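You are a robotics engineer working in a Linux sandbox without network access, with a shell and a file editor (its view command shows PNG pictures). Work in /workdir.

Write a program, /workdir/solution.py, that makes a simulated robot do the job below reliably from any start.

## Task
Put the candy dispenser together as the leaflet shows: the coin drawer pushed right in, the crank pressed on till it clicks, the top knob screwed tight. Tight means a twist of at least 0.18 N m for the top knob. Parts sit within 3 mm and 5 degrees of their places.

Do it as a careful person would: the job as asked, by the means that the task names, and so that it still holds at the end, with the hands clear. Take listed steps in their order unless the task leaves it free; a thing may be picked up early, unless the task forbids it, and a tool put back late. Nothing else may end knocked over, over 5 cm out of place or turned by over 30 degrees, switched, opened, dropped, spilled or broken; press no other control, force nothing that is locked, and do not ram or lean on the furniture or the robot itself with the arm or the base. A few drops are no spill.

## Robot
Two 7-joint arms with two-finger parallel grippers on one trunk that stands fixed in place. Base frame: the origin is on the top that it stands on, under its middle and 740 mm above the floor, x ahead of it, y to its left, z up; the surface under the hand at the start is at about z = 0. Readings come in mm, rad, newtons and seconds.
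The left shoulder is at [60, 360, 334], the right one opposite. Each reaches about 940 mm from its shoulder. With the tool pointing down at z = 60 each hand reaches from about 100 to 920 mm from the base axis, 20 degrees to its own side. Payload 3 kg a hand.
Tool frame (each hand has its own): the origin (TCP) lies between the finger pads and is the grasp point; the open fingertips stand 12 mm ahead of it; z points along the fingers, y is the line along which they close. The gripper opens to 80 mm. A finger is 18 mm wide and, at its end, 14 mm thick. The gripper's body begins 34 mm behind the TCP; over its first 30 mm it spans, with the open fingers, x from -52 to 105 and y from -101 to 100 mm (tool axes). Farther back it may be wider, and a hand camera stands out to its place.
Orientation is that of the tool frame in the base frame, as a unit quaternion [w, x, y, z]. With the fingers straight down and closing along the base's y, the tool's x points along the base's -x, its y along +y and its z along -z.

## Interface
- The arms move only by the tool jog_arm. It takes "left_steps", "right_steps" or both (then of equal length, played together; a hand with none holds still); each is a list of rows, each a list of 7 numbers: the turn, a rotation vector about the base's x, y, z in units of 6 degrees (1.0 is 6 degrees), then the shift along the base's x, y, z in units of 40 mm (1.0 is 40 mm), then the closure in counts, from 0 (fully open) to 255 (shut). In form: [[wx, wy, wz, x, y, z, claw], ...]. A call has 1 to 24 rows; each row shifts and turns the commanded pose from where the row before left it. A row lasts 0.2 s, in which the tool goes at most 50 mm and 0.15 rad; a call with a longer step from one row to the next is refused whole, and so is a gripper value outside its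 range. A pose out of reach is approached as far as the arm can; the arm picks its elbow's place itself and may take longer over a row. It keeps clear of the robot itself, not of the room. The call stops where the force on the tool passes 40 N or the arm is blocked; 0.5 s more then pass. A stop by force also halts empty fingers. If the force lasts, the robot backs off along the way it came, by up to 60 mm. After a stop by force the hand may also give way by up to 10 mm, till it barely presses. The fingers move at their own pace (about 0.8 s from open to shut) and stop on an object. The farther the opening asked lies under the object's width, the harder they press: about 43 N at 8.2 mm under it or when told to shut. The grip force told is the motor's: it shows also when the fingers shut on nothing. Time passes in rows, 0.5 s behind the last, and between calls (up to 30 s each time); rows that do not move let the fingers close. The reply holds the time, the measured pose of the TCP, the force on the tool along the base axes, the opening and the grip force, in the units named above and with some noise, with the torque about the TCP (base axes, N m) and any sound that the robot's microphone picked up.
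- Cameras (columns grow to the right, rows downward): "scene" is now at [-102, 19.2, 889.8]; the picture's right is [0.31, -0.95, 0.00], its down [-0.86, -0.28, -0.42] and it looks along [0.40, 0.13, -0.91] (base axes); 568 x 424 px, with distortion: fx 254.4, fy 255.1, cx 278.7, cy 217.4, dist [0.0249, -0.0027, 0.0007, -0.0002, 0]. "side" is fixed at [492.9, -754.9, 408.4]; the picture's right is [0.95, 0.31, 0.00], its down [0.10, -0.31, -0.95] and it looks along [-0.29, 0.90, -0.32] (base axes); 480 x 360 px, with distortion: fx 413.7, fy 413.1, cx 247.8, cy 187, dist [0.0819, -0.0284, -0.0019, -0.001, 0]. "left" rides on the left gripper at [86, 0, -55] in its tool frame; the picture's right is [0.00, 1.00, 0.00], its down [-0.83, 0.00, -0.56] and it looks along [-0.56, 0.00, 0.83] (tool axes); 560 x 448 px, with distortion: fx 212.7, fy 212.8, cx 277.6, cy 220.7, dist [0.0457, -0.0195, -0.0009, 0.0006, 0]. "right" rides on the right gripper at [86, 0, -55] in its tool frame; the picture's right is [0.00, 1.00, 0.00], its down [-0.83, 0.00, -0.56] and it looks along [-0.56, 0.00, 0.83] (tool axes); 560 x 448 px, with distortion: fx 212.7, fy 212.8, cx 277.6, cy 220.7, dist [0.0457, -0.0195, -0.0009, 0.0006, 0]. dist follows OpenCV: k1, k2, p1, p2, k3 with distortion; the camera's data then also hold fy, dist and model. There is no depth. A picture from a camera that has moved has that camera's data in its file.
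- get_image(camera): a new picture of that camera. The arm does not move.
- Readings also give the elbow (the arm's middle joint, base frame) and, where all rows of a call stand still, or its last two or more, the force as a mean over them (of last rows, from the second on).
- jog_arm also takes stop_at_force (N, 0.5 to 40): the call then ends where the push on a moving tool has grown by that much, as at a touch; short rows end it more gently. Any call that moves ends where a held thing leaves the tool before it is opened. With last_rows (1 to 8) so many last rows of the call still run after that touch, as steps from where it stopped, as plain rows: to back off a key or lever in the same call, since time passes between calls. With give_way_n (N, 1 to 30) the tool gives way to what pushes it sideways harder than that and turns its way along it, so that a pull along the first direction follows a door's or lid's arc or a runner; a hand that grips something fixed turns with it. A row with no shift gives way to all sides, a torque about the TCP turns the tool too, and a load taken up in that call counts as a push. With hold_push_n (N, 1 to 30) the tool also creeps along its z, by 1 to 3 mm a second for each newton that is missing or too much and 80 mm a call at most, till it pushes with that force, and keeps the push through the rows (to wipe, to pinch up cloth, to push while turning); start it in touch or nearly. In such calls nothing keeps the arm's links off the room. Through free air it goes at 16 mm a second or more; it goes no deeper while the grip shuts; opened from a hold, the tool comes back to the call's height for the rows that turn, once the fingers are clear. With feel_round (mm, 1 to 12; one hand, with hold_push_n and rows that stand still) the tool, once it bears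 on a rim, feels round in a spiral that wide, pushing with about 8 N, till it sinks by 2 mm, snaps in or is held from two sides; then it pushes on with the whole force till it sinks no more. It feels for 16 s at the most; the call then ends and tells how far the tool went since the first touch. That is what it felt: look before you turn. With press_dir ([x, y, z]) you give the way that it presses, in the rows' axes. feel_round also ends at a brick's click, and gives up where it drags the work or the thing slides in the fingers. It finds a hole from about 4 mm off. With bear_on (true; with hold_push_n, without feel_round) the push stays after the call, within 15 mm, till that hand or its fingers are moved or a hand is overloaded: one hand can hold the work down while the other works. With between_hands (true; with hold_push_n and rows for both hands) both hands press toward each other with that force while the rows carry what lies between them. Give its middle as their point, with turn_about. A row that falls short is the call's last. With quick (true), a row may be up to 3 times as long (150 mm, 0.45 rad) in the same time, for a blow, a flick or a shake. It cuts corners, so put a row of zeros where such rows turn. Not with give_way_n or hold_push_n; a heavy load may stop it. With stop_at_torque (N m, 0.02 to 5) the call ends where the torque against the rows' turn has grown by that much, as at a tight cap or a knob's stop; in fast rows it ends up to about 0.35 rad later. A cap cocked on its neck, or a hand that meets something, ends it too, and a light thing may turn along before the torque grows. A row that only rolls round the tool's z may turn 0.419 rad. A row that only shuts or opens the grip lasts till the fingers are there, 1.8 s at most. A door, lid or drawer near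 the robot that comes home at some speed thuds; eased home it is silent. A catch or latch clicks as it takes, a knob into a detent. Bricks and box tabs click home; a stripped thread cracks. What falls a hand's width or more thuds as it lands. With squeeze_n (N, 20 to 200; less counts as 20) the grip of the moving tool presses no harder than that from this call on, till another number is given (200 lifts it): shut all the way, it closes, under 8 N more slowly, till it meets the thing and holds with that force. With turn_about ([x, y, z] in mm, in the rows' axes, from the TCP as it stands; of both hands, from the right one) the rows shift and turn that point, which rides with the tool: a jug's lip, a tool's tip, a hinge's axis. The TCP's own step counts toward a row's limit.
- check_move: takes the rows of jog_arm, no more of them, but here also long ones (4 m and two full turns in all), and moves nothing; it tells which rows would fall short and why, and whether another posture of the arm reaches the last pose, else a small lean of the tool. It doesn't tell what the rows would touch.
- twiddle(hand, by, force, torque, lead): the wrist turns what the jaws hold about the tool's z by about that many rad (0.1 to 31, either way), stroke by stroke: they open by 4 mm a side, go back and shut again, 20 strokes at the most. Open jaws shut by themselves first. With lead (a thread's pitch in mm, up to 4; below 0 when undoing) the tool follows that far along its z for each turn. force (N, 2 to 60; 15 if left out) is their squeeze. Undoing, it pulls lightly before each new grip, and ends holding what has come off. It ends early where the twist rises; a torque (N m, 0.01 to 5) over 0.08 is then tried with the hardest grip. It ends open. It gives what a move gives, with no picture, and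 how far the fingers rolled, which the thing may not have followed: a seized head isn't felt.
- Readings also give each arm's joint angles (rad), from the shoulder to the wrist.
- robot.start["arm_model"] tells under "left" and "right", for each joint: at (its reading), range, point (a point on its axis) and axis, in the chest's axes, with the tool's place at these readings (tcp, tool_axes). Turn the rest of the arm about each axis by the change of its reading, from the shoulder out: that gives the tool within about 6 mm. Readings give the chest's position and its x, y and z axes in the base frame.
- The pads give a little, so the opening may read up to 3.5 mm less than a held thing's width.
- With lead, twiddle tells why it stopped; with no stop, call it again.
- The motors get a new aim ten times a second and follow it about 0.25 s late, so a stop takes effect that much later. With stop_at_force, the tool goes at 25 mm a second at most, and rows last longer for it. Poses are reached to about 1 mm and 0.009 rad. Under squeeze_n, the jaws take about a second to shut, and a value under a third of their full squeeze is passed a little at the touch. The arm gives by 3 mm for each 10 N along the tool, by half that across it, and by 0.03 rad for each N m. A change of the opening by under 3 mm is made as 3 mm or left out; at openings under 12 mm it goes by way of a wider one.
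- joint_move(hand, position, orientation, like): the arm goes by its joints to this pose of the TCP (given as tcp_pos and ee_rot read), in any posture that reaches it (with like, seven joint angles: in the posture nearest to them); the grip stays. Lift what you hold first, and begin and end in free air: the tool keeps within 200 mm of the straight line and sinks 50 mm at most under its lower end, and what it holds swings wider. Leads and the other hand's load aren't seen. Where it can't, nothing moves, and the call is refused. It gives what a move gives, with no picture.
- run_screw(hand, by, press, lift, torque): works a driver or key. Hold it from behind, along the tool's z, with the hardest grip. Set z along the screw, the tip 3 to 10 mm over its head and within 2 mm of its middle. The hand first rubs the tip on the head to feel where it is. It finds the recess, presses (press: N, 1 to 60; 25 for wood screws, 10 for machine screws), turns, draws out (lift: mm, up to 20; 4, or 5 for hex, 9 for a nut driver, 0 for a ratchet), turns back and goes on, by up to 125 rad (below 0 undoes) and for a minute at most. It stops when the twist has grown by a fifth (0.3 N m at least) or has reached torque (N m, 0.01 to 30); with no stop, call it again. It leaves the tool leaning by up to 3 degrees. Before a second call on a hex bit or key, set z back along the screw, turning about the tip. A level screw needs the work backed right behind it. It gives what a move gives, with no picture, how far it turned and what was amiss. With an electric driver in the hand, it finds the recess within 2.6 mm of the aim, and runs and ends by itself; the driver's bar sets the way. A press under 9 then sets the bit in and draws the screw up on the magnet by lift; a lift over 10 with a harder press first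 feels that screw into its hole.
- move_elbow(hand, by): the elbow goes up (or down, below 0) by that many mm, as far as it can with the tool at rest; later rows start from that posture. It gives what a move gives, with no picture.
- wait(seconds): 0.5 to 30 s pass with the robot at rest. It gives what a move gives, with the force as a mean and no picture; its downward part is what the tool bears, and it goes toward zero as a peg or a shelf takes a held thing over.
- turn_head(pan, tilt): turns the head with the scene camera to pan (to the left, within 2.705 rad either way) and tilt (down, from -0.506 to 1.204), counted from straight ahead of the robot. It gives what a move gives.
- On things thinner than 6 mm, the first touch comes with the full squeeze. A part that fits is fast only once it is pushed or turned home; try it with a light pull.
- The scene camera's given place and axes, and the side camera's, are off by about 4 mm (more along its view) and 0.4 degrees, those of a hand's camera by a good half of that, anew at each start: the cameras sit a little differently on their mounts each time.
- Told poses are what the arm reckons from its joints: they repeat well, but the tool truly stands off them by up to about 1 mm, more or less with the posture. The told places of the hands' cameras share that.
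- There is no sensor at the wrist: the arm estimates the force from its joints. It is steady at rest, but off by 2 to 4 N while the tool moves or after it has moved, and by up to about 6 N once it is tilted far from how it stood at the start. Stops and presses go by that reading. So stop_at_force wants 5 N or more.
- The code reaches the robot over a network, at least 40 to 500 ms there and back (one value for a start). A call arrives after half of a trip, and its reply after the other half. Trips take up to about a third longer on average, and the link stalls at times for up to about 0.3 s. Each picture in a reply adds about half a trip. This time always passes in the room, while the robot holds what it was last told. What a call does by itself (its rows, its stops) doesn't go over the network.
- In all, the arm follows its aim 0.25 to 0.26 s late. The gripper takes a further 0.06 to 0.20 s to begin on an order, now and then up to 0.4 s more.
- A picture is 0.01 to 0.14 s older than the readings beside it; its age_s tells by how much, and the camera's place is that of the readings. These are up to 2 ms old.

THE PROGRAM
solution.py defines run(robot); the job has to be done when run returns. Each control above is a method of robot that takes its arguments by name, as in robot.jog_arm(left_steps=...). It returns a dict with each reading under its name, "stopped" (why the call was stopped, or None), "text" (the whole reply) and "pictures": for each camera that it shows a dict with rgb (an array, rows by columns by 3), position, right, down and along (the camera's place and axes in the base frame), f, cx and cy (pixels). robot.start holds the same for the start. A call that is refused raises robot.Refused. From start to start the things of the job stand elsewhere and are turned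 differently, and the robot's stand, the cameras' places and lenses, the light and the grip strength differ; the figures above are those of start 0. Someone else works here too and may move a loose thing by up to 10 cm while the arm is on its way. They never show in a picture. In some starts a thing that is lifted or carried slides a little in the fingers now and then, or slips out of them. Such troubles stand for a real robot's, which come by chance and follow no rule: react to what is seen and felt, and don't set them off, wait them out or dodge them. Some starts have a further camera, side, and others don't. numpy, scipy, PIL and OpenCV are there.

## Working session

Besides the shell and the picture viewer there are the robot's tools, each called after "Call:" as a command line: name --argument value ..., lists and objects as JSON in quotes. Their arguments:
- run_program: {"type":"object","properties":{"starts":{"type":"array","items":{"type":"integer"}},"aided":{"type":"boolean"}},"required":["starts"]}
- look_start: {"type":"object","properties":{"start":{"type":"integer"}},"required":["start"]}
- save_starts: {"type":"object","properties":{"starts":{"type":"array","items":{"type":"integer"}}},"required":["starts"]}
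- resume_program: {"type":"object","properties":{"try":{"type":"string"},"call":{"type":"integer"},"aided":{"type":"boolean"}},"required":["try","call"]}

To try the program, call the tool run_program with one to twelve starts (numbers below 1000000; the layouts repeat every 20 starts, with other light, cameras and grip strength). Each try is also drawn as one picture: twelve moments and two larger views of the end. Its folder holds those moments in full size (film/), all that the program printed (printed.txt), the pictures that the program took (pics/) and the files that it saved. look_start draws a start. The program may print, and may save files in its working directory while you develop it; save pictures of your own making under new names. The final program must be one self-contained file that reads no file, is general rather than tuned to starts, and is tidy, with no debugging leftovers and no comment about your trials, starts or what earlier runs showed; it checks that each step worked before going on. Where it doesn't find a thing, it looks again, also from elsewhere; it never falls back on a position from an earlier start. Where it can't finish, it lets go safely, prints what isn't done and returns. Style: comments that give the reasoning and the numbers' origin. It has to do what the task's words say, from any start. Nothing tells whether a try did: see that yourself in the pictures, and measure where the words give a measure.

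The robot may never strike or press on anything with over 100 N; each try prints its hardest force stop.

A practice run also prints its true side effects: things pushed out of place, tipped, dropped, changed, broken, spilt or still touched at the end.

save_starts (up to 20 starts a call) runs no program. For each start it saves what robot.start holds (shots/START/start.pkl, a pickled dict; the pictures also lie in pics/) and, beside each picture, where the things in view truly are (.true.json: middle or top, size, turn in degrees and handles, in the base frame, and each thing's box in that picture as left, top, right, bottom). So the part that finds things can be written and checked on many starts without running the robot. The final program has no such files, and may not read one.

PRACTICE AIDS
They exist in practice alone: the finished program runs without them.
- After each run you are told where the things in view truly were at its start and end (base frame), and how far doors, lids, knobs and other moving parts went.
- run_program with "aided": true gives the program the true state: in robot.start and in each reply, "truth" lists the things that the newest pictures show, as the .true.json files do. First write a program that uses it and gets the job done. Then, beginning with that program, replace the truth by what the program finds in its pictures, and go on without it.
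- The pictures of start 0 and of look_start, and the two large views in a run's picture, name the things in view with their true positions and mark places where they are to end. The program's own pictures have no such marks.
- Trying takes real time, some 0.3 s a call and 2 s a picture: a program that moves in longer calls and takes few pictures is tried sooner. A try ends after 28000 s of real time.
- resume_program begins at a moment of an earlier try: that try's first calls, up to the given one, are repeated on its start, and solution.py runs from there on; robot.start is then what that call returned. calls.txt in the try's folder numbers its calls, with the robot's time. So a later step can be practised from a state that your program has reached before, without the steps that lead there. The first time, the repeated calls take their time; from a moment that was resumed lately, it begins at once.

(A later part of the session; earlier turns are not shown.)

```bash
cd /workdir && cat src/10_basics.py src/20_edges.py src/25_shapes.py
```

```text
import copy
import itertools
import math

import cv2
import numpy as np
from scipy.spatial.transform import Rotation

# Lengths are in mm, angles in rad, forces in N. A pose is a 4 x 4 matrix.

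DEG = math.pi / 180
UP = np.array([0.0, 0.0, 1.0])
HANDS = ("left", "right")


class Trouble(Exception):
    """A step did not work. The caller tries again, or gives up safely."""


def turn(vector):
    return Rotation.from_rotvec(vector).as_matrix()


def turn_vector(matrix):
    return Rotation.from_matrix(matrix).as_rotvec()


def spin(angle):
    """The turn about z."""
    return turn([0.0, 0.0, angle])


def pose(position=(0.0, 0.0, 0.0), rotation=None):
    result = np.eye(4)
    result[:3, 3] = position
    if rotation is not None:
        result[:3, :3] = rotation
    return result


def inverse(frame):
    return pose(-frame[:3, :3].T @ frame[:3, 3], frame[:3, :3].T)


def carry(frame, points):
    """Points given in `frame`, expressed in the frame that `frame` is given in."""
    return np.asarray(points, float) @ frame[:3, :3].T + frame[:3, 3]


def shifted(frame, shift):
    """The same orientation, moved by `shift` along the outer axes."""
    return pose(frame[:3, 3] + shift, frame[:3, :3])


def nudged(frame, change):
    """Moved by change[:3] and turned by change[3:], both along its own axes."""
    return frame @ pose(change[:3], turn(change[3:]))


def between(start, end, share):
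    """A pose on the straight way from `start` to `end`."""
    swing = turn_vector(end[:3, :3] @ start[:3, :3].T)
    return pose(start[:3, 3] + share * (end[:3, 3] - start[:3, 3]), turn(share * swing) @ start[:3, :3])


def apart(first, second):
    """The distance and the angle between two poses."""
    return (float(np.linalg.norm(first[:3, 3] - second[:3, 3])),
            float(np.linalg.norm(turn_vector(first[:3, :3].T @ second[:3, :3]))))


def unit(vectors):
    vectors = np.asarray(vectors, float)
    return vectors / np.maximum(np.linalg.norm(vectors, axis=-1, keepdims=True), 1e-9)


def level(angle):
    """The level unit vector with that bearing."""
    return np.array([math.cos(angle), math.sin(angle), 0.0])


def bearing(vector):
    return math.atan2(vector[1], vector[0])


def wrap(angle, period=2 * math.pi):
    return (angle + period / 2) % period - period / 2


def tilt_of(frame):
    """How far the frame's z leans from upright."""
    return math.acos(max(-1.0, min(1.0, frame[2, 2])))


def tool_pose(position, heading, lean=0.0):
    """A tool pose with the camera's side towards `heading` and the jaws closing level.

    With lean 0 the fingers point down. A positive lean swings them towards the
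    camera's side, which raises the camera till it looks down on them from above;
    a negative one lowers the camera till it looks at them from behind.
    """
    return pose(position, spin(heading) @ turn([0.0, -lean, 0.0]) @ np.diag([1.0, -1.0, -1.0]))


# ---------------------------------------------------------------------------
# Measuring in pictures: a model's edges are laid on the picture and pulled onto it
# ---------------------------------------------------------------------------

# How red, green and blue change from the inner side of an edge to its outer side.
DARK = (0.33, 0.34, 0.33)      # a dark thing on lighter ground
LIGHT = (-0.33, -0.34, -0.33)
BLACK = (-0.5, 1.3, -0.5)      # black plastic on the green table, and not its own glossy rims
RED = (-0.5, 0.5, 0.0)
YELLOW = (-0.4, -0.1, 0.5)
METAL = (-0.9, 0.8, -0.2)      # a face that mirrors the room, beside the green of the table
GREY = (-1.7, 2.1, -0.55)      # the same by hue alone, where highlights would mislead
ANY = (0.0, 0.0, 0.0)          # a change of any kind


class Edges:
    """Sample points on a thing's edges, in its own frame.

    `out` points from the inner side across the edge. `faces` holds the normals
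    of the two faces that meet there. An outline edge counts only where just one
    of them is turned to the camera, a crease wherever one is.
    """

    FIELDS = ("point", "along", "out", "colour", "faces", "crease")

    def __init__(self, point, along, out, colour, faces, crease):
        count = len(point)
        self.point = np.asarray(point, float)
        self.along, self.out, self.colour = (
            np.broadcast_to(np.asarray(item, float), (count, 3)) for item in (along, out, colour))
        self.faces = np.broadcast_to(np.asarray(faces, float), (count, 2, 3))
        self.crease = np.broadcast_to(crease, (count,))

    def __add__(self, other):
        return Edges(*(np.concatenate([getattr(self, name), getattr(other, name)]) for name in self.FIELDS))

    def only(self, keep):
        return Edges(*(getattr(self, name)[keep] for name in self.FIELDS))

    def placed(self, frame):
        rotation = frame[:3, :3].T
        return Edges(carry(frame, self.point), self.along @ rotation, self.out @ rotation,
                     self.colour, self.faces @ rotation, self.crease)

    def facing(self, eye):
        """Those that show from `eye`; outline edges get the `out` that leaves the thing."""
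        lit = np.einsum("nfk,nk->nf", self.faces, eye - self.point) > 0
        outline = lit[:, 0] != lit[:, 1]
        out = np.where(self.crease[:, None], self.out, self.faces.sum(1))
        edges = Edges(self.point, self.along, out, self.colour, self.faces, self.crease)
        return edges.only(np.where(self.crease, lit.any(1), outline))


def join(parts):
    parts = list(parts)
    return sum(parts[1:], parts[0])


def line(start, end, face, out, colour, crease=True, step=2.0):
    """A straight edge of the face with normal `face`, whose neighbour has the normal `out`."""
    start, end = np.asarray(start, float), np.asarray(end, float)
    count = max(2, round(np.linalg.norm(end - start) / step))
    share = (np.arange(count)[:, None] + 0.5) / count
    faces = (face, face) if crease else (face, out)
    return Edges(start + share * (end - start), unit(end - start), out, colour, faces, crease)


def circle(radius, z, colour, crease=True, inner=False, top=True, span=(0.0, 2 * math.pi), step=3.0):
    """The rim of a level face round the z axis; `inner` if the face lies outside it."""
    count = max(round((span[1] - span[0]) * radius / step), round((span[1] - span[0]) * 2.5), 2)
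    angle = span[0] + (span[1] - span[0]) * (np.arange(count) + 0.5) / count
    radial = np.stack([np.cos(angle), np.sin(angle), 0 * angle], 1)
    out = -radial if inner else radial
    face = np.broadcast_to(UP if top else -UP, out.shape)
    return Edges(radius * radial + z * UP, np.cross(UP, radial), out, colour,
                 np.stack([face, face if crease else out], 1), crease)


def box_outline(low, high, colour, trim=1.0):
    """The twelve edges of a box, as outline edges, without their last `trim` mm."""
    axes, bounds, parts = np.eye(3), np.array([low, high], float), []
    for k in range(3):
        i, j = (k + 1) % 3, (k + 2) % 3
        for a in (0, 1):
            for b in (0, 1):
                foot = axes[i] * bounds[a, i] + axes[j] * bounds[b, j]
                parts.append(line(foot + axes[k] * (low[k] + trim), foot + axes[k] * (high[k] - trim),
                                  axes[i] * (2 * a - 1), axes[j] * (2 * b - 1), colour, crease=False))
    return join(parts)


def swell(edges, eye, radius):
    """The outline that shows once these outline edges are rounded with that radius."""
    normal = unit(np.cross(edges.along, eye - edges.point))
    normal *= np.where((normal * edges.out).sum(1) < 0, -1.0, 1.0)[:, None]
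    return Edges(edges.point + radius * normal, edges.along, normal, edges.colour, edges.faces, edges.crease)


def rounded_box(low, high, radius, eye, colour):
    core = box_outline(np.array(low) + radius, np.array(high) - radius, colour, trim=0.0)
    return swell(core.facing(eye), eye, radius)


def shaft(start, end, radius, eye, colour, step=2.0):
    """The two sides of a cylinder."""
    across = unit(np.cross(np.subtract(end, start), eye - start))
    return join(swell(line(start, end, across, side * across, colour, step=step), eye, radius) for side in (-1, 1))


def ball(centre, radius, eye, colour, count=90):
    """The outline of a sphere."""
    way = unit(eye - centre)
    near = min(radius / np.linalg.norm(eye - centre), 0.99)
    first = unit(np.cross(way, np.eye(3)[np.argmin(np.abs(way))]))
    angle = np.linspace(0.0, 2 * math.pi, count, endpoint=False)[:, None]
    out = np.cos(angle) * first + np.sin(angle) * np.cross(way, first)
    return Edges(centre + radius * (near * way + math.sqrt(1 - near ** 2) * out), np.cross(way, out), out,
                 colour, (way, way), True)


def sheen(core, radius, span, eye, up):
    """Where chrome, rounded about the edges `core`, turns from mirroring the room to mirroring the table.

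    Its true outline cannot be seen: that mirrors the very green that lies behind it.
    """
    angle = np.linspace(0.0, span, 25)[None, :, None]
    normal = np.cos(angle) * core.faces[:, :1] + np.sin(angle) * core.faces[:, 1:]
    sight = unit(eye - core.point)
    seen = np.maximum((normal * sight[:, None]).sum(2), 0.0)
    rise = 2 * seen * (normal @ up) - (sight @ up)[:, None] + 0.08   # of the mirrored ray, over the table's edge
    row, k = np.nonzero((rise[:, :-1] > 0) != (rise[:, 1:] > 0))
    onward = normal[row, k + 1] - normal[row, k]
    border = unit(normal[row, k] + onward * (rise[row, k] / (rise[row, k] - rise[row, k + 1]))[:, None])
    return Edges(core.point[row] + radius * border, core.along[row], unit(onward) * np.sign(rise[row, k])[:, None],
                 GREY, np.stack([border, border], 1), True)


def panel(corners, face, colour, step=2.0):
    """The border of a convex flat patch, without the last millimetre at its corners."""
    corners, parts = np.array(corners, float), []
    for start, end in zip(corners, np.roll(corners, -1, 0)):
        along = unit(end - start)
        out = np.cross(along, face)
        out *= np.sign(out @ (start - corners.mean(0)))
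        parts.append(line(start + along, end - along, face, out, colour, step=step))
    return join(parts)


def behind_box(points, eye, low, high):
    """Which of the points a box hides from `eye`."""
    way = eye - points
    way = np.where(np.abs(way) < 1e-9, 1e-9, way)
    first, second = (np.asarray(low) - points) / way, (np.asarray(high) - points) / way
    enter, leave = np.minimum(first, second).max(1), np.maximum(first, second).min(1)
    return (enter < leave) & (leave > 0.01) & (enter < 1)


def behind_drum(points, eye, radius, bottom, top):
    """Which of the points an upright cylinder round the z axis hides from `eye`."""
    way = eye - points
    rise = np.where(np.abs(way[:, 2]) < 1e-9, 1e-9, way[:, 2])
    ends = np.stack([(bottom - points[:, 2]) / rise, (top - points[:, 2]) / rise])
    enter, leave = np.maximum(ends.min(0), 0.01), np.minimum(ends.max(0), 1.0)
    nearest = -(points[:, :2] * way[:, :2]).sum(1) / np.maximum((way[:, :2] ** 2).sum(1), 1e-9)
    share = np.clip(nearest, enter, leave)
    return (enter < leave) & (np.linalg.norm(points[:, :2] + share[:, None] * way[:, :2], axis=1) < radius)


def behind_balls(points, eye, balls):
    """Which of the points any of the balls (rows of x, y, z, radius) hides from `eye`."""
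    way, to_ball = points - eye, balls[:, :3] - eye
    along, square = way @ to_ball.T, (way ** 2).sum(1)[:, None]
    share = np.clip(along / square, 0.0, 1.0)
    return (share * (share * square - 2 * along) + (to_ball ** 2).sum(1) < balls[:, 3] ** 2).any(1)


class View:
    """A picture with its lens and the pose of its camera (x right, y down, z ahead)."""

    def __init__(self, picture, camera, tool=None, gap=None):
        self.rgb = picture["rgb"]
        self.smooth = cv2.GaussianBlur(self.rgb.astype(np.float32), (0, 0), 0.6)
        self.focal = np.array([picture["f"], picture.get("fy", picture["f"])])
        self.centre = np.array([picture["cx"], picture["cy"]])
        self.dist = np.array(picture.get("dist", [0.0] * 5), float)
        self.camera, self.tool, self.gap = camera, tool, gap
        self.blocked = []   # further things in the way: functions of (points, eye)

    @property
    def eye(self):
        return self.camera[:3, 3]

    def pixels(self, points):
        """Where the points show; far outside the picture for those beside or behind the camera."""
        local = (np.asarray(points, float) - self.eye) @ self.camera[:3, :3]
        depth = np.maximum(local[..., 2], 1e-3)
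        x, y = local[..., 0] / depth, local[..., 1] / depth
        square = np.minimum(x * x + y * y, 3.2)   # the lens's polynomial holds only to the corners
        k1, k2, p1, p2, k3 = self.dist
        gain = 1 + square * (k1 + square * (k2 + square * k3))
        flat = np.stack([x * gain + 2 * p1 * x * y + p2 * (square + 2 * x * x),
                         y * gain + p1 * (square + 2 * y * y) + 2 * p2 * x * y], -1)
        return np.clip(flat * self.focal + self.centre, -2e4, 2e4)

    def inside(self, pixels, border=3):
        height, width = self.rgb.shape[:2]
        return ((pixels >= border) & (pixels < [width - border, height - border])).all(-1)

    def sample(self, pixels, image=None):
        grid = np.asarray(pixels, np.float32)
        return cv2.remap(self.smooth if image is None else image, grid[..., 0], grid[..., 1],
                         cv2.INTER_LINEAR, borderMode=cv2.BORDER_REPLICATE)

    def hidden(self, points, margin=1.0):
        """Which of the points lie behind the camera's own hand or another known thing."""
        result = np.zeros(len(points), bool)
        if self.tool is not None:
            to_tool = inverse(self.tool)
            local, eye = carry(to_tool, points), carry(to_tool, self.eye)
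            for low, high in hand_boxes(self.gap):
                result |= behind_box(local, eye, low - margin, high + margin)
        for blocks in self.blocked:
            result |= blocks(points, self.eye)
        return result

    def past(self, balls):
        """The same view, with these balls in the way as well."""
        view = copy.copy(self)
        view.blocked = self.blocked + [lambda points, eye: behind_balls(points, eye, balls)]
        return view

    def normals(self, edges):
        """The pixels of the edge points, and the unit vectors across the edges there, outwards."""
        pixels = self.pixels(edges.point)
        along = unit(self.pixels(edges.point + 0.1 * edges.along) - pixels)
        across = np.stack([along[:, 1], -along[:, 0]], 1)
        outward = ((self.pixels(edges.point + 0.1 * edges.out) - pixels) * across).sum(1)
        return pixels, across * np.where(outward < 0, -1.0, 1.0)[:, None]

    def find_edges(self, pixels, across, colour, reach):
        """For each point, how many pixels off the edge lies (within `reach`), and its contrast."""
        steps = np.arange(-reach - 1.0, reach + 1.01, 0.5)
        along = across[:, ::-1] * [1.0, -1.0]
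        grid = pixels[:, None] + steps[None, :, None] * across[:, None]
        profile = sum(self.sample(grid + side * along[:, None]) for side in (-1.0, 0.0, 1.0)) / 3
        slope = profile[:, 2:] - profile[:, :-2]
        strength = np.where(colour.any(1)[:, None], np.einsum("nsk,nk->ns", slope, colour),
                            np.linalg.norm(slope, axis=2) / math.sqrt(3))
        middle = strength[:, 1:-1]
        peak = (middle >= strength[:, :-2]) & (middle >= strength[:, 2:])
        # Of two edges of like contrast, the nearer one is taken.
        best = np.argmax(np.where(peak, middle, 0.0) * (1 - 0.5 * (steps[2:-2] / reach) ** 2), 1)
        rows = np.arange(len(pixels))
        before, top, after = (strength[rows, best + k] for k in range(3))
        vertex = 0.25 * (before - after) / np.minimum(before - 2 * top + after, -1e-6)
        return steps[best + 2] + np.clip(vertex, -0.5, 0.5), np.where(peak[rows, best], np.maximum(top, 0), 0.0)


class Fit:
    """A fitted pose. `support` is the share of the edge points in view that lie on an edge."""

    def __init__(self, frame, support, count):
        self.frame, self.support, self.count = frame, support, count


def fit(views, shape, guess, spread, reach=(6, 4, 2.5, 1.5, 1.5), faint=6.0):
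    """The pose near `guess` at which the edges of `shape` lie best on those in the views.

    shape(eye, up) gives the edges that show from a point, both in the thing's own frame.
    `spread` is how far the guess may be off: three shifts and three turns along its
    own axes, 0 for what is known. `reach` is the width of the search in each round,
    in pixels, and `faint` the contrast below which an edge counts for less.
    """
    spread = np.maximum(np.asarray(spread, float), 1e-6)
    change, support, count = np.zeros(6), 0.0, 0
    for width in reach:
        frame = nudged(guess, change)
        slopes, offsets, trust = [], [], []
        for view in views:
            local = shape(carry(inverse(frame), view.eye), frame[2, :3])
            edges = local.placed(frame)
            keep = view.inside(view.pixels(edges.point)) & ~view.hidden(edges.point)
            if not keep.any():
                continue
            local, edges = local.only(keep), edges.only(keep)
            pixels, across = view.normals(edges)
            offset, contrast = view.find_edges(pixels, across, edges.colour, width)
            moves = [view.pixels(carry(nudged(guess, change + 1e-3 * step), local.point)) - pixels
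                     for step in np.eye(6)]
            slopes.append(np.stack([(move * across).sum(1) / 1e-3 for move in moves], 1))
            offsets.append(offset)
            trust.append(np.minimum(contrast / faint, 1.0) ** 2)
        if not slopes:
            return Fit(frame, 0.0, 0)
        slopes, offsets, trust = np.concatenate(slopes), np.concatenate(offsets), np.concatenate(trust)
        step = np.zeros(6)
        for scale in np.geomspace(width, max(width / 5, 0.35), 6):
            # Neighbouring points share their errors, so each counts as good to a pixel only.
            weight = trust / (1 + ((offsets - slopes @ step) / scale) ** 2) ** 2
            step = np.linalg.solve((slopes.T * weight) @ slopes + np.diag(spread ** -2.0),
                                   (slopes.T * weight) @ offsets - change / spread ** 2)
        change += step
        support = float(np.mean(trust * (np.abs(offsets - slopes @ step) < 0.8)))
        count = len(offsets)
    return Fit(nudged(guess, change), support, count)


def best_fit(views, shape, guess, spread, apart_by=3.0, **options):
    """The best of several fits that begin round the guess: a small thing's edges are easily mistaken."""
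    starts = [np.zeros(3)] + [apart_by * level(k * 60 * DEG) for k in range(6)]
    return max((fit(views, shape, shifted(guess, start), spread, **options) for start in starts),
               key=lambda found: found.support)


# ---------------------------------------------------------------------------
# The hand's own shape, and where its camera truly sits
# ---------------------------------------------------------------------------

# The hand camera in the tool frame, as the robot tells it on average.
MOUNT = pose([85.6, 0.0, -54.6], np.array([[0.0, -0.8273, -0.5618], [1.0, 0.0, 0.0], [0.0, -0.5618, 0.8273]]))


def hand_boxes(gap):
    """The body and the fingers as they show to the hand's camera: boxes in the tool frame."""
    boxes = [(np.array([-21.0, -102.0, -100.0]), np.array([21.0, 102.0, -34.0]))]
    for inner, outer, back, front in ((0.0, 15.0, -6.0, 10.5), (8.0, 21.0, -14.0, -6.0), (12.0, 27.0, -34.0, -14.0)):
        for side in (-1, 1):
            near, far = sorted((side * (gap / 2 + inner), side * (gap / 2 + outer)))
            boxes.append((np.array([-9.0, near, back]), np.array([9.0, far, front])))
    return boxes


def finger_edges(gap):
    """The edges of both fingers that face the camera, as measured in pictures of the hand."""
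    parts = []
    for side in (-1, 1):
        def edge(start, end, out, colour, step):
            start, end = ((x, side * (gap / 2 + y), z) for x, y, z in (start, end))
            return line(start, end, (1.0, 0.0, 0.0), unit([out[0], side * out[1], out[2]]), colour, step=step)

        parts += [
            edge((8.8, 9.5, -3.9), (8.8, 9.5, 8.6), (0, 1, 0), DARK, 0.5),       # black pad against white finger
            edge((8.8, 14.6, -3.9), (8.8, 14.6, 8.6), (0, 1, 0), ANY, 1.0),      # the finger's outer side
            edge((8.8, 2.0, 10.03), (8.8, 8.0, 10.03), (0, 0, 1), DARK, 0.5),    # the pad's end
            edge((8.8, 10.5, 10.14), (8.8, 13.5, 10.14), (0, 0, 1), ANY, 0.5),   # the finger's end
            edge((7.5, 8.49, -5.03), (-7.5, 8.49, -5.03), (0, 1, -1), DARK, 0.7),   # the pad's back
            edge((9.0, 16.9, -6.94), (10.3, 24.84, -20.89), (0, 1, 1), ANY, 1.0),   # the slant above it
            edge((10.5, 25.42, -23.44), (10.5, 25.42, -29.44), (0, 1, 0), ANY, 1.0),
        ]
    return join(parts)


def true_mount(picture, gap):
    """The camera's pose in the tool frame, from where the open fingers show in its picture.

    The told mount is off by a few mm, which is more than the parts' play.
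    """
    view, edges = View(picture, MOUNT), finger_edges(gap)
    fits = [fit([view], lambda eye, up: edges, pose([0.0, y, z]), [2, 2, 2, 0.004, 0.004, 0.004], faint=15.0)
            for y in (-2.5, 0.0, 2.5) for z in (-2.5, 0.0, 2.5)]
    best = max(fits, key=lambda found: found.support)
    return Fit(inverse(best.frame) @ MOUNT, best.support, best.count)


# ---------------------------------------------------------------------------
# The parts, as measured in close pictures
# ---------------------------------------------------------------------------

# The base's frame stands on the table under the rod, with x to its front. A round part's
# stands in the middle of its underside, the drawer's at the foot of the back of its front
# plate and the crank's in the mouth of its hub; in the last two, x points to the handle.

AHEAD, ASIDE = np.eye(3)[:2]
BODY = np.array([[-55.8, -56.0, 3.2], [56.0, 56.0, 99.6]])
ROD_TOP = 268.0
DRAWER_BOXES = (((-54.2, -29.0, 0.0), (0.0, 29.0, 18.0), 1.2),     # tray: corners and the edges' radius
                ((0.0, -33.9, 0.0), (3.0, 33.9, 22.0), 0.8),       # front plate
                ((1.0, -7.5, 0.4), (26.6, 7.5, 18.1), 1.9))        # handle
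CRANK_BAR = np.array([[14.5, -23.0, -6.4], [28.0, 23.0, 6.4]])
ON_END = pose(rotation=turn([0.0, math.pi / 2, 0.0]))              # lays a shape's z along x


def opposite(colour):
    return tuple(-np.array(colour))


def beyond(edges, eye):
    """Points far behind the ground just outside the edges: an outline shows only where these do."""
    return edges.point + 1.5 * unit(edges.out) + 400.0 * unit(edges.point - eye)


def front_panel(x, half, bottom, top, colour):
    return panel([(x, -half, bottom), (x, half, bottom), (x, half, top), (x, -half, top)], AHEAD, colour)


def front_edges(eye, up):
    """The base's chrome plate with its coin slot, and the sides of the drawer's slot."""
    sides = [line((56.0, side * 30.0, 9.0), (56.0, side * 30.0, 26.0), AHEAD, side * ASIDE, DARK) for side in (-1, 1)]
    return join([front_panel(57.7, 30.0, 33.7, 94.1, opposite(RED)), front_panel(57.7, 13.0, 87.1, 90.0, DARK),
                 *sides]).facing(eye)


def rod_edges(eye, up, bottom=232.0):
    return shaft(bottom * UP, 265.0 * UP, 2.8, eye, ANY, step=1.5)


def square_edges(eye, up):
    """What is the same on all four sides of the base: its body, its collar and the rod."""
    body = rounded_box(*BODY, 7.4, eye, RED)
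    collar = circle(52.9, 124.8, RED, crease=False).facing(eye) + shaft(103 * UP, 123 * UP, 52.9, eye, RED)
    return join([body.only(~behind_drum(beyond(body, eye), eye, 53.0, 100.0, 125.0)),
                 collar.only(~behind_box(beyond(collar, eye), eye, *BODY)),
                 circle(40.1, 121.8, LIGHT, inner=True).facing(eye), shaft(140 * UP, 265 * UP, 2.8, eye, ANY, step=5.0)])


def base_edges(eye, up):
    return square_edges(eye, up) + front_edges(eye, up)


def drawer_edges(eye, up):
    """It is black, so only its outline shows."""
    parts = []
    for box in DRAWER_BOXES:
        edges = rounded_box(*box, eye, BLACK)
        ground = beyond(edges, eye)
        covered = [behind_box(ground, eye, *other[:2]) for other in DRAWER_BOXES if other is not box]
        parts.append(edges.only(~np.any(covered, 0)))
    return join(parts)


def crank_edges(eye, up):
    bar = sheen(box_outline(CRANK_BAR[0] + 3.2, CRANK_BAR[1] - 3.2, GREY, trim=0.0), 3.2, math.pi / 2, eye, up)
    bar = bar.only((np.abs(bar.point[:, 1]) > 10.0) | (bar.point[:, 0] > 17.5))
    hub = sheen(line(2 * AHEAD, 12.5 * AHEAD, -UP, ASIDE, GREY, crease=False, step=1.5), 9.0, 2 * math.pi, eye, up)
    rim = circle(9.0, 0.0, GREY, step=1.5).placed(ON_END)
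    sight = unit(eye - rim.point)
    bright = 2 * np.maximum((rim.out * sight).sum(1), 0.0) * (rim.out @ up) > sight @ up + 0.05
    hub += Edges(rim.point, rim.along, -AHEAD, GREY, rim.faces, True).only(bright)
    return bar + hub.only(~behind_box(hub.point, eye, CRANK_BAR[0] + 0.5, CRANK_BAR[1] - 0.5))


def spoked_edges(eye, colour, thickness, half_window, height):
    """A disc with three windows, the first of them along x, and a hub with a bore."""
    parts = [circle(39.5, thickness, colour, crease=False), circle(39.5, 0.0, colour, crease=False, top=False)]
    for middle in np.arange(3) * 120 * DEG:
        span = (middle - half_window + 0.05, middle + half_window - 0.05)
        parts.append(circle(34.8, thickness, colour, inner=True, span=span, step=2.0))
        for side in (-1, 1):
            spoke = level(middle + side * half_window)
            parts.append(line(13.0 * spoke + thickness * UP, 33.8 * spoke + thickness * UP,
                              UP, side * np.cross(spoke, UP), colour))
    disc = join(parts).facing(eye)
    hub = circle(10.9, height, LIGHT) + circle(3.2, height, LIGHT, inner=True)
    return disc.only(~behind_drum(disc.point, eye, 12.0, 0.0, height)) + hub.facing(eye)


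def wheel_edges(eye, up):
    return spoked_edges(eye, LIGHT, 9.2, 27.5 * DEG, 21.8)


def guard_edges(eye, up):
    return spoked_edges(eye, YELLOW, 2.4, 41.5 * DEG, 17.9)


def gasket_edges(eye, up):
    return join(circle(radius, z, DARK, crease=False, inner=radius < 45, top=z > 0)
                for radius in (40.9, 48.1) for z in (0.0, 9.4)).facing(eye)


def globe_edges(eye, up):
    """Clear plastic shows a dark outline, and pale rings where its neck and its foot are seen end on."""
    sphere = ball(47.2 * UP, 61.1, eye, DARK)
    rings = [circle(radius, z, LIGHT, inner=inner)
             for radius, z, inner in ((32.8, 105.0, False), (30.4, 105.0, True), (43.9, 9.2, False), (37.0, 9.2, True))]
    return join([sphere.only((sphere.point[:, 2] > 12.0) & (sphere.point[:, 2] < 88.0)), *rings])


def ring_edges(eye, up):
    return (circle(40.7, 10.6, METAL) + circle(34.5, 11.0, METAL, inner=True)).facing(eye)


def dome_edges(eye, up):
    rim = circle(45.7, 5.6, RED)
    rim = rim.only(~behind_drum(rim.point, eye, 14.5, 0.0, 28.0) & ~behind_drum(rim.point, eye, 30.0, 0.0, 12.0))
    return (rim + circle(13.5, 28.0, ANY) + circle(3.35, 28.0, LIGHT, inner=True)).facing(eye)


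def knob_edges(eye, up):
    return (circle(13.1, 21.6, METAL, step=1.5) + circle(13.1, 10.8, ANY, crease=False, top=False, step=1.5)
            ).facing(eye) + shaft(11.8 * UP, 20.6 * UP, 13.1, eye, ANY, step=1.5)


def hoop_balls(radius, z, size):
    return [(*(radius * level(angle))[:2], z, size) for angle in np.arange(10) * 36 * DEG]


def spins(count):
    return [pose(rotation=spin(2 * math.pi * k / count)) for k in range(count)]


class Part:
    """`balls` cover it, `twins` are the turns that leave it the same, `seat` is its pose on the base."""

    def __init__(self, title, edges, balls, twins, seat):
        self.title, self.edges, self.twins, self.seat = title, edges, twins, seat
        self.balls = np.array(balls, float)


# In the order of the leaflet. It shows the wheel and the guard with a window to the side.
PARTS = {
    "drawer": Part("coin drawer", drawer_edges,
                   [(x, y, 9, 13) for x in (-45, -27, -8) for y in (-22, 0, 22)] + [(17, 0, 9, 12)],
                   spins(1), pose([56.4, 0.0, 9.0])),
    "crank": Part("crank", crank_edges, [(21, -16, 0, 10), (21, 0, 0, 10), (21, 16, 0, 10), (7, 0, 0, 11)],
                  [pose(), pose(rotation=turn(math.pi * AHEAD))], pose([58.0, 0.0, 72.0])),
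    "wheel": Part("dispensing wheel", wheel_edges, hoop_balls(30, 5, 11) + [(0, 0, 11, 15)],
                  spins(3), pose(100.0 * UP, spin(90 * DEG))),
    "guard": Part("guard plate", guard_edges, hoop_balls(30, 2, 11) + [(0, 0, 9, 14)],
                  spins(3), pose(122.0 * UP, spin(90 * DEG))),
    "gasket": Part("globe gasket", gasket_edges, hoop_balls(41, 5, 9), spins(24), pose(122.0 * UP)),
    "globe": Part("globe", globe_edges, [(0, 0, 47, 61)], spins(24), pose(126.5 * UP)),
    "ring": Part("top ring", ring_edges, hoop_balls(35, 5, 8), spins(24), pose(224.5 * UP)),
    "dome": Part("dome", dome_edges, hoop_balls(34, 5, 12) + [(0, 0, 14, 18)], spins(24), pose(231.0 * UP)),
    "knob": Part("top knob", knob_edges, [(0, 0, 13, 16)], spins(24), pose(259.0 * UP)),
}
```

```bash
cd /workdir && cat src/27_finding.py src/30_arms.py
```

```text
# ---------------------------------------------------------------------------
# Finding things: each has a pattern of colours that is slid over maps of the table
# ---------------------------------------------------------------------------

CELL = 3.0                                       # of the maps
WORKSPACE = np.array([[-60.0, -780.0], [720.0, 780.0]])


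def ramp(value, low, high):
    return np.clip((value - low) / (high - low), 0.0, 1.0)


def table_colour(view, logs):
    """The table's own colour throughout the picture: its sheen makes it paler in places."""
    ground = np.stack(np.meshgrid(np.arange(60, 620, 8), np.arange(-560, 561, 8), [0]), -1).reshape(-1, 3)
    pixels = view.pixels(ground)
    samples = view.sample(pixels[view.inside(pixels) & ~view.hidden(ground)][None], logs)[0]
    greenness = samples[:, 1] - samples[:, ::2].mean(1)
    usual = np.median(samples[greenness > 0.6 * np.percentile(greenness, 85)], 0)
    small = cv2.resize(logs, None, fx=1 / 8, fy=1 / 8, interpolation=cv2.INTER_AREA) - usual
    local = np.zeros_like(small)
    for _ in range(4):
        off = small - local
        like = (np.abs(off[..., ::2] - off[..., 1:2]).max(2) < 0.04) & (np.abs(off[..., 1]) < 0.4)
        weight = np.repeat(like[..., None], 3, 2).astype(np.float32)
        local = cv2.GaussianBlur(weight * small, (0, 0), 5.0) / (cv2.GaussianBlur(weight, (0, 0), 5.0) + 0.03)
    return usual + cv2.resize(local, logs.shape[1::-1])


def colour_kinds(view):
    """How well each pixel goes with each kind of surface, from 0 to 1.

    Light and colour cast differ, so colours are taken against the table's, in logarithms.
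    """
    logs = np.log(view.smooth + 4.0)
    logs -= table_colour(view, logs)
    bright, redder, bluer = logs[..., 1], logs[..., 0] - logs[..., 1], logs[..., 2] - logs[..., 1]
    red = ramp(redder, 0.5, 0.9)
    yellow = ramp(redder - bluer, 0.2, 0.45) * (1 - red) * ramp(bright, -0.8, -0.45)
    plain = (1 - red) * (1 - yellow)
    # Shadows darken the table but leave it green; where it is very dark or very bright, hue tells nothing.
    neutral = plain * np.max([ramp(redder + bluer, 0.08, 0.22), ramp(bright, 0.45, 0.7), ramp(-bright, 1.2, 1.6)], 0)
    return dict(red=red, yellow=yellow, table=plain - neutral, black=neutral * ramp(-bright, 0.05, 0.35),
                grey=neutral * ramp(bright, -0.8, -0.45), white=neutral * ramp(bright, -0.05, 0.25),
                haze=plain * ramp(bright, -0.8, -0.45) * ramp(bluer, 0.005, 0.07))


def hoops(*radii):
    return np.array([radius * level(angle)[:2] for radius in radii
                     for angle in np.linspace(0.0, 2 * math.pi, max(6, round(radius)), endpoint=False)])


def patch(x0, x1, y0, y1):
    return np.array([(x, y) for x in np.arange(x0, x1 + 0.1, CELL) for y in np.arange(y0, y1 + 0.1, CELL)])


def both_sides(points):
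    return np.concatenate([points, points * [1.0, -1.0]])


def quarters(kind, z, points):
    """Clues that ask for the kind on every side: the edge of a large thing would satisfy half of a whole hoop."""
    side = 2 * (points[:, 0] > 0) + (points[:, 1] > 0)
    return [(kind, z, points[side == k], True) for k in range(4)]


def spokes(first, half):
    return np.array([radius * level((first + third + side) * DEG)[:2]
                     for third in (0, 120, 240) for side in (-half, 0, half) for radius in (21, 27)])


class Pattern:
    """A way for a thing to lie. `rest` is its pose then, `turns` are the bearings that differ.

    Each clue gives a kind of surface, the height and the points at which it is looked for,
    and whether it must be there or must not.
    """

    def __init__(self, clues, turns=(0.0,), rest=None):
        self.clues, self.turns, self.rest = clues, np.array(turns) * DEG, pose() if rest is None else rest


ALL_ROUND = range(0, 360, 10)
PATTERNS = {   # the large ones first, since what is found hides what lies behind it
    "base": [Pattern([("red", 120, hoops(24, 38, 48), True), ("red", 120, hoops(70, 88), False)])],
    "leaflet": [Pattern([("white", 0, patch(-204, 204, -91, -82), True), ("table", 0, patch(-204, 204, -111, -102), True),
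                         *(("table", 0, patch(side * 228 - 12, side * 228 + 12, -105, -90), True) for side in (-1, 1))],
                        range(0, 360, 3))],
    "dome": [Pattern([("red", 8, hoops(20, 32, 42), True), ("table", 8, hoops(54, 60), True)])],
    "guard": [Pattern([("yellow", 0, hoops(37), True), ("yellow", 0, spokes(60, 9), True),
                       ("yellow", 0, np.concatenate([spokes(0, 28), hoops(47)]), False)], range(0, 120, 8))],
    "wheel": [Pattern([("white", 8, hoops(37), True), ("white", 8, spokes(60, 22), True),
                       ("white", 8, spokes(0, 14), False), ("table", 8, hoops(50), True)], range(0, 120, 8))],
    "gasket": [Pattern([("black", 8, hoops(44.5), True), ("table", 8, hoops(15, 30), True), ("table", 8, hoops(58), True)])],
    "drawer": [Pattern([("black", 16, patch(-51, 0, -26, 26), True), ("black", 16, patch(8, 23, -4.5, 4.5), True),
                        ("table", 16, both_sides(patch(12, 27, 16, 31)), True),
                        ("table", 16, np.concatenate([both_sides(patch(-51, -9, 37, 40)), patch(-65, -62, -27, 27)]), True)],
                       ALL_ROUND)],
    "ring": [Pattern([("grey", 8, hoops(37.6), True), ("table", 8, hoops(8, 16, 25), True), ("table", 8, hoops(50), True)])],
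    "globe": [Pattern([*quarters("haze", 50, hoops(38, 46, 54)), ("table", 50, hoops(76, 86), True)])],
    "knob": [Pattern([("grey", 22, hoops(3, 7, 10), True), *quarters("table", 22, hoops(20, 23, 27))])],
    "crank": [Pattern([("grey", 16, patch(6, 9, -19.5, 19.5), True), ("grey", 16, patch(-9, -3, -3, 3), True),
                       ("table", 16, both_sides(patch(-12, -6, 15, 24)), True), ("table", 16, patch(20, 23, -24, 24), True),
                       ("table", 16, both_sides(patch(0, 15, 31, 34)), True), ("table", 16, patch(-27, -21, -12, 12), True)],
                      ALL_ROUND, pose([-13.0, 0.0, 11.7], turn(11 * DEG * ASIDE))),   # it lies with its hub raised
              Pattern([("grey", 28, patch(-3, 3, -19.5, 19.5), True), ("grey", 28, both_sides(patch(-3, 3, 15, 21)), True),
                       *(("table", 28, patch(side * 15 - 1.5, side * 15 + 1.5, -24, 24), True) for side in (-1, 1)),
                       *(("table", 28, patch(-6, 6, side * 32 - 1.5, side * 32 + 1.5), True) for side in (-1, 1))],
                      range(0, 180, 10), pose(rotation=turn(-90 * DEG * ASIDE)))],    # or stands on its hub
}


# The score from which a find is trusted: between the best false and the worst true one in survey pictures.
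CLEAR = dict(base=0.5, leaflet=0.45, dome=0.6, guard=0.45, wheel=0.58, gasket=0.5, drawer=0.55, ring=0.6,
             globe=0.25, knob=0.58, crank=0.58)


class Maps:
    """What the views show on level planes over a part of the table."""

    def __init__(self, views, bounds=WORKSPACE):
        self.views = views
        self.cells = np.stack(np.meshgrid(*(np.arange(low, high, CELL) for low, high in bounds.T), [0.0], indexing="ij"),
                              -1)[:, :, 0]
        self.kinds = [colour_kinds(view) for view in views]
        self.blocks, self.planes = [], {}

    def hide(self, blocks):
        """From now on, leave out what lies in or behind these blocks."""
        self.blocks += [(*row[:5], row[5] + 6.0, row[6]) for row in blocks]   # their places are not known better

    def plane(self, z):
        """For each view, the cells' pixels and how much it counts there: most where it looks straight down."""
        points = self.cells + z * UP
        sparse = points[1::3, 1::3]

        def share(hidden):
            return cv2.resize(1.0 - hidden.reshape(sparse.shape[:2]).astype(np.float32), points.shape[1::-1])

        if z not in self.planes:
            pixels = [view.pixels(points) for view in self.views]
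            self.planes[z] = pixels, [share(view.hidden(sparse.reshape(-1, 3), margin=3.0)) * view.inside(at)
                                      * unit(view.eye - points)[..., 2].astype(np.float32) ** 4
                                      for view, at in zip(self.views, pixels)], 0
        pixels, weights, done = self.planes[z]
        weights = [weight * share(behind_blocks(sparse.reshape(-1, 3), view.eye, self.blocks[done:]))
                   for view, weight in zip(self.views, weights)]
        self.planes[z] = pixels, weights, len(self.blocks)
        return pixels, weights

    def layer(self, kind, z):
        """The weighted sum of that kind over the views, and the sum of the weights."""
        pixels, weights = self.plane(z)
        return (sum(weight * view.sample(at, kinds[kind])
                    for view, kinds, at, weight in zip(self.views, self.kinds, pixels, weights)), sum(weights))

    def find(self, name, allowed):
        """The pose at which the thing's pattern fits best among the allowed cells; its support is 1 at best."""
        best = Fit(None, 0.0, 0)
        for pattern in PATTERNS[name]:
            layers = {(kind, z): self.layer(kind, z) for kind, z in {clue[:2] for clue in pattern.clues}}
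            for angle in pattern.turns:
                score = allowed.astype(np.float32)
                for kind, z, points, wanted in pattern.clues:
                    offsets = np.round(points @ spin(angle)[:2, :2].T / CELL).astype(int)
                    half = np.abs(offsets).max(0)
                    kernel = np.zeros(2 * half + 1, np.float32)
                    np.add.at(kernel, tuple((offsets + half).T), 1.0 / len(offsets))
                    there, seen = (cv2.filter2D(image, -1, kernel, borderType=cv2.BORDER_CONSTANT)
                                   for image in layers[kind, z])
                    share = (there + 0.02 * (kind == "table")) / (seen + 0.03)   # what is not seen may well be table
                    score *= share if wanted else 1 - share
                cell = np.unravel_index(np.argmax(score), score.shape)
                if score[cell] > best.support:
                    best = Fit(pose(self.cells[cell], spin(angle)) @ pattern.rest, float(score[cell]), 0)
        return best

    def table(self):
        """The corners of the table's top: the hull of the largest green patch."""
        there, seen = self.layer("table", 0)
        green = cv2.morphologyEx((there > 0.6 * seen + 0.02).astype(np.uint8), cv2.MORPH_OPEN, np.ones((9, 9), np.uint8))
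        _, labels, stats, _ = cv2.connectedComponentsWithStats(green)
        patch_cells = self.cells[labels == 1 + np.argmax(stats[1:, cv2.CC_STAT_AREA])]
        return cv2.convexHull(patch_cells[:, :2].astype(np.float32))[:, 0]


def depth_within(corners, points):
    """How far inside a convex polygon the points are."""
    sides = unit(np.roll(corners, -1, 0) - corners)
    inward = sides[:, ::-1] * [-1.0, 1.0]
    return (points[..., :2] @ inward.T - (corners * inward).sum(1)).min(-1)


# ---------------------------------------------------------------------------
# The arms' geometry and the room that they have
# ---------------------------------------------------------------------------

class Chain:
    """An arm's joints. Every method takes many postures at once."""

    # Balls that cover the links, measured in pictures of the arm: the joint at whose
    # point they are anchored, their offsets along the axes of two joints, their radius.
    LINKS = (
        [(1, 1, side, 2, 0, 60) for side in (-72, 0, 72)]                  # shoulder
        + [(1, 2, out, 2, 0, 60) for out in (100, 190, 280)]               # upper arm
        + [(3, 3, side, 2, 0, 60) for side in (-55, 55)]                   # elbow
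        + [(5, 4, -back, 5, 0, 60) for back in (380, 300, 220)]            # forearm
        + [(5, 4, -back, 5, side, size) for back, size in ((140, 42), (70, 46), (0, 54)) for side in (-72, 0, 72)]
        + [(6, 6, -back, 5, 0, 52) for back in (75, 120)])                 # wrist
    SHOULDER, UPPER, WRIST = slice(0, 3), slice(0, 11), slice(17, None)
    SIZES = np.array([link[-1] for link in LINKS], float)

    def __init__(self, start, hand):
        model = start["arm_model"][hand]
        chest = pose(start["chest position"], np.array(start["chest axes"], float).T)
        self.rest = np.array(model["at"], float)
        self.low, self.high = np.array(model["range"], float).T
        self.points = carry(chest, model["point"])
        self.axes = unit(np.array(model["axis"], float) @ chest[:3, :3].T)
        self.tool = chest @ pose(model["tcp"], Rotation.from_matrix(np.array(model["tool_axes"]).T).as_matrix())
        self.sense = np.sign(self.axes[0, 2])   # the two arms count their rolling joints in opposite senses
        self.cross = np.array([[[0, -z, y], [z, 0, -x], [-y, x, 0]] for x, y, z in self.axes])

    def frames(self, joints):
        """The tool's poses, and a point and the direction of each joint's axis."""
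        change = np.atleast_2d(joints) - self.rest
        count = len(change)
        rotation, shift = np.broadcast_to(np.eye(3), (count, 3, 3)), np.zeros((count, 3))
        points, axes = np.empty((count, 7, 3)), np.empty((count, 7, 3))
        for j, cross in enumerate(self.cross):
            points[:, j], axes[:, j] = rotation @ self.points[j] + shift, rotation @ self.axes[j]
            angle = change[:, j, None, None]
            rotation = rotation @ (np.eye(3) + np.sin(angle) * cross + (1 - np.cos(angle)) * (cross @ cross))
            shift = points[:, j] - rotation @ self.points[j]
        tools = np.zeros((count, 4, 4))
        tools[:, :3, :3], tools[:, :3, 3] = rotation @ self.tool[:3, :3], rotation @ self.tool[:3, 3] + shift
        tools[:, 3, 3] = 1.0
        return tools, points, axes

    def solve(self, goals, joints, rounds, ease=0.0):
        """Joints that reach the goals with the least motion, as jog_arm finds them.

        Also gives what is left of the way and how freely the tool can move there.
        With `ease`, the spare freedom is used to keep the joints off their limits.
        """
        lever = 300.0   # mm that count as much as a radian
        for step in range(rounds + 1):
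            tools, points, axes = self.frames(joints)
            swing = goals[..., :3, :3] @ tools[:, :3, :3].transpose(0, 2, 1)
            sine = (swing - swing.transpose(0, 2, 1))[:, [2, 0, 1], [1, 2, 0]] / 2
            angle = np.arctan2(np.linalg.norm(sine, axis=1), (np.trace(swing, axis1=1, axis2=2) - 1) / 2)
            error = np.concatenate([(goals[..., :3, 3] - tools[:, :3, 3]) / lever, angle[:, None] * unit(sine + 1e-8)], 1)
            size = np.linalg.norm(error, axis=1)
            columns = np.concatenate([np.cross(axes, tools[:, None, :3, 3] - points) / lever, axes], 2)
            square = columns.transpose(0, 2, 1) @ columns
            if step == rounds:
                return joints, size, np.sqrt(np.maximum(np.linalg.eigvalsh(square)[:, 0], 0.0))
            share = (2 * joints - self.low - self.high) / (self.high - self.low)
            drift = -ease * share ** 3 * (step < rounds - 4)
            error = error * np.minimum(1.0, 0.5 / np.maximum(size, 1e-9))[:, None] - (drift[:, None] @ columns)[:, 0]
            move = (columns @ np.linalg.solve(square + 1e-3 * np.eye(6), error[..., None]))[..., 0]
            joints = np.clip(joints + move + drift, self.low, self.high)

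    def balls(self, joints):
        _, points, axes = self.frames(joints)
        axes[:, ::2] *= self.sense
        return np.stack([points[:, anchor] + first * axes[:, i] + second * axes[:, j]
                         for anchor, i, first, j, second, _ in self.LINKS], 1)

    def seeds(self, position):
        """Postures to start a search from: the elbow up or to either side, the wrist every way."""
        towards = self.sense * bearing(position - self.points[1])
        return np.clip([[towards + elbow, 0.4, -elbow, 2.0, roll, bend, twist]
                        for elbow in (-0.9, 0.0, 0.9)
                        for roll, bend in ((0.0, 1.0), (1.6, 1.3), (-1.6, 1.3))
                        for twist in (-2.4, 0.8)], self.low, self.high)


def hand_balls(gap):
    """Balls that cover the hand (rows of x, y, z, radius in the tool frame); the first six are the fingers."""
    return np.array(
        [(0, side * (gap / 2 + y), z, 10) for y, z in ((7, 2), (14, -12), (19, -27)) for side in (-1, 1)]
        + [(0, y, -52, 24) for y in np.linspace(-84, 84, 7)] + [(0, y, -80, 33) for y in np.linspace(-70, 70, 5)]
        + [(-40, -8, -56, 17), (-40, 8, -56, 17), (-38, 0, -84, 22)]      # the plate on its back
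        + [(90, -9, -64, 21), (90, 9, -64, 21), (58, 0, -82, 24)]         # the camera on its bracket
        + [(0, 0, -135, 48), (58, 0, -142, 34), (-58, 0, -142, 34)], float)


def block(frame, half=(0.0, 0.0), radius=0.0, top=0.0, middle=(0.0, 0.0)):
    """An upright box with rounded corners that stands on the table: a row for `room_left`."""
    x, y, _ = carry(frame, [*middle, 0.0])
    return x, y, bearing(frame[:3, 0]), *half, radius, top


def room_left(centres, radii, blocks, enough=80.0):
    """The least distance from any of the balls (last axis but one) to any of the blocks, unless that is ample."""
    least = np.full(centres.shape[:-1], 1e3)
    xs, ys, lowest = centres[..., 0].copy(), centres[..., 1].copy(), centres[..., 2] - radii
    for x, y, angle, half_x, half_y, radius, top in blocks:
        reach = enough + np.max(radii) + radius + math.hypot(half_x, half_y)
        near = np.nonzero((lowest < top + 60.0) & (np.abs(xs - x) < reach) & (np.abs(ys - y) < reach))
        cos, sin, east, north, above = math.cos(angle), math.sin(angle), xs[near] - x, ys[near] - y, centres[..., 2][near] - top
        long, wide = np.abs(cos * east + sin * north) - half_x, np.abs(cos * north - sin * east) - half_y
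        beside = np.hypot(np.maximum(long, 0.0), np.maximum(wide, 0.0)) + np.minimum(np.maximum(long, wide), 0.0) - radius
        distance = np.hypot(np.maximum(beside, 0.0), np.maximum(above, 0.0)) + np.minimum(np.maximum(beside, above), 0.0)
        least[near] = np.minimum(least[near], distance)
    return (least - radii).min(-1)


def ball_gap(centres, radii, others, other_radii):
    """The least distance between two sets of balls."""
    square = ((centres ** 2).sum(-1)[..., :, None] + (others ** 2).sum(-1)[..., None, :]
              - 2 * centres @ np.swapaxes(others, -1, -2))
    return (np.sqrt(np.maximum(square, 0.0)) - radii[:, None] - other_radii).min((-1, -2))


def robot_blocks(chains):
    """The camera mast (foot, plate and the pole that leans back) and the arms' feet and columns."""
    origin = pose()
    blocks = [block(origin, radius=60, top=50), block(origin, (100, 35), 2, 112, (-25, 0))]
    blocks += [block(origin, radius=32, top=z, middle=(25 - 0.21 * z, 0)) for z in (250, 400, 550, 700, 950)]
    for chain in chains:
        foot = pose(chain.points[0])
        blocks += [block(foot, radius=57, top=330), block(foot, (55, 75), 20, 60, (-80, 0))]
        blocks += [block(foot, (30, 0), radius, top, (-30, 0)) for radius, top in ((72, 45), (66, 90), (60, 140))]
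    return blocks


def shunned_balls(chains):
    """What the robot keeps its hands out of round the arms' feet, as check_move tells it to about 2 mm."""
    feet = [chain.points[0] for chain in chains]
    balls = np.array([(foot[0] + ahead, foot[1] - inward * np.sign(foot[1]), z, radius) for foot in feet
                      for ahead, inward, z, radius in ((5, 6, 67, 97), (5, 6, 119, 93), (0, 0, 225, 86), (-79, -6, 71, 93))])
    return balls[:, :3], balls[:, 3]


def behind_blocks(points, eye, blocks):
    """Which of the points any of the blocks holds or hides from `eye`."""
    hidden = np.zeros(len(points), bool)
    for x, y, angle, half_x, half_y, radius, top in blocks:
        to_block = inverse(pose([x, y, 0.0], spin(angle)))
        local, source = carry(to_block, points), carry(to_block, eye)
        if half_x or half_y:
            corner = np.array([half_x + radius, half_y + radius, top])
            hidden |= behind_box(local, source, -corner, corner)
        else:
            hidden |= behind_drum(local, source, radius, 0.0, top)
    return hidden
```

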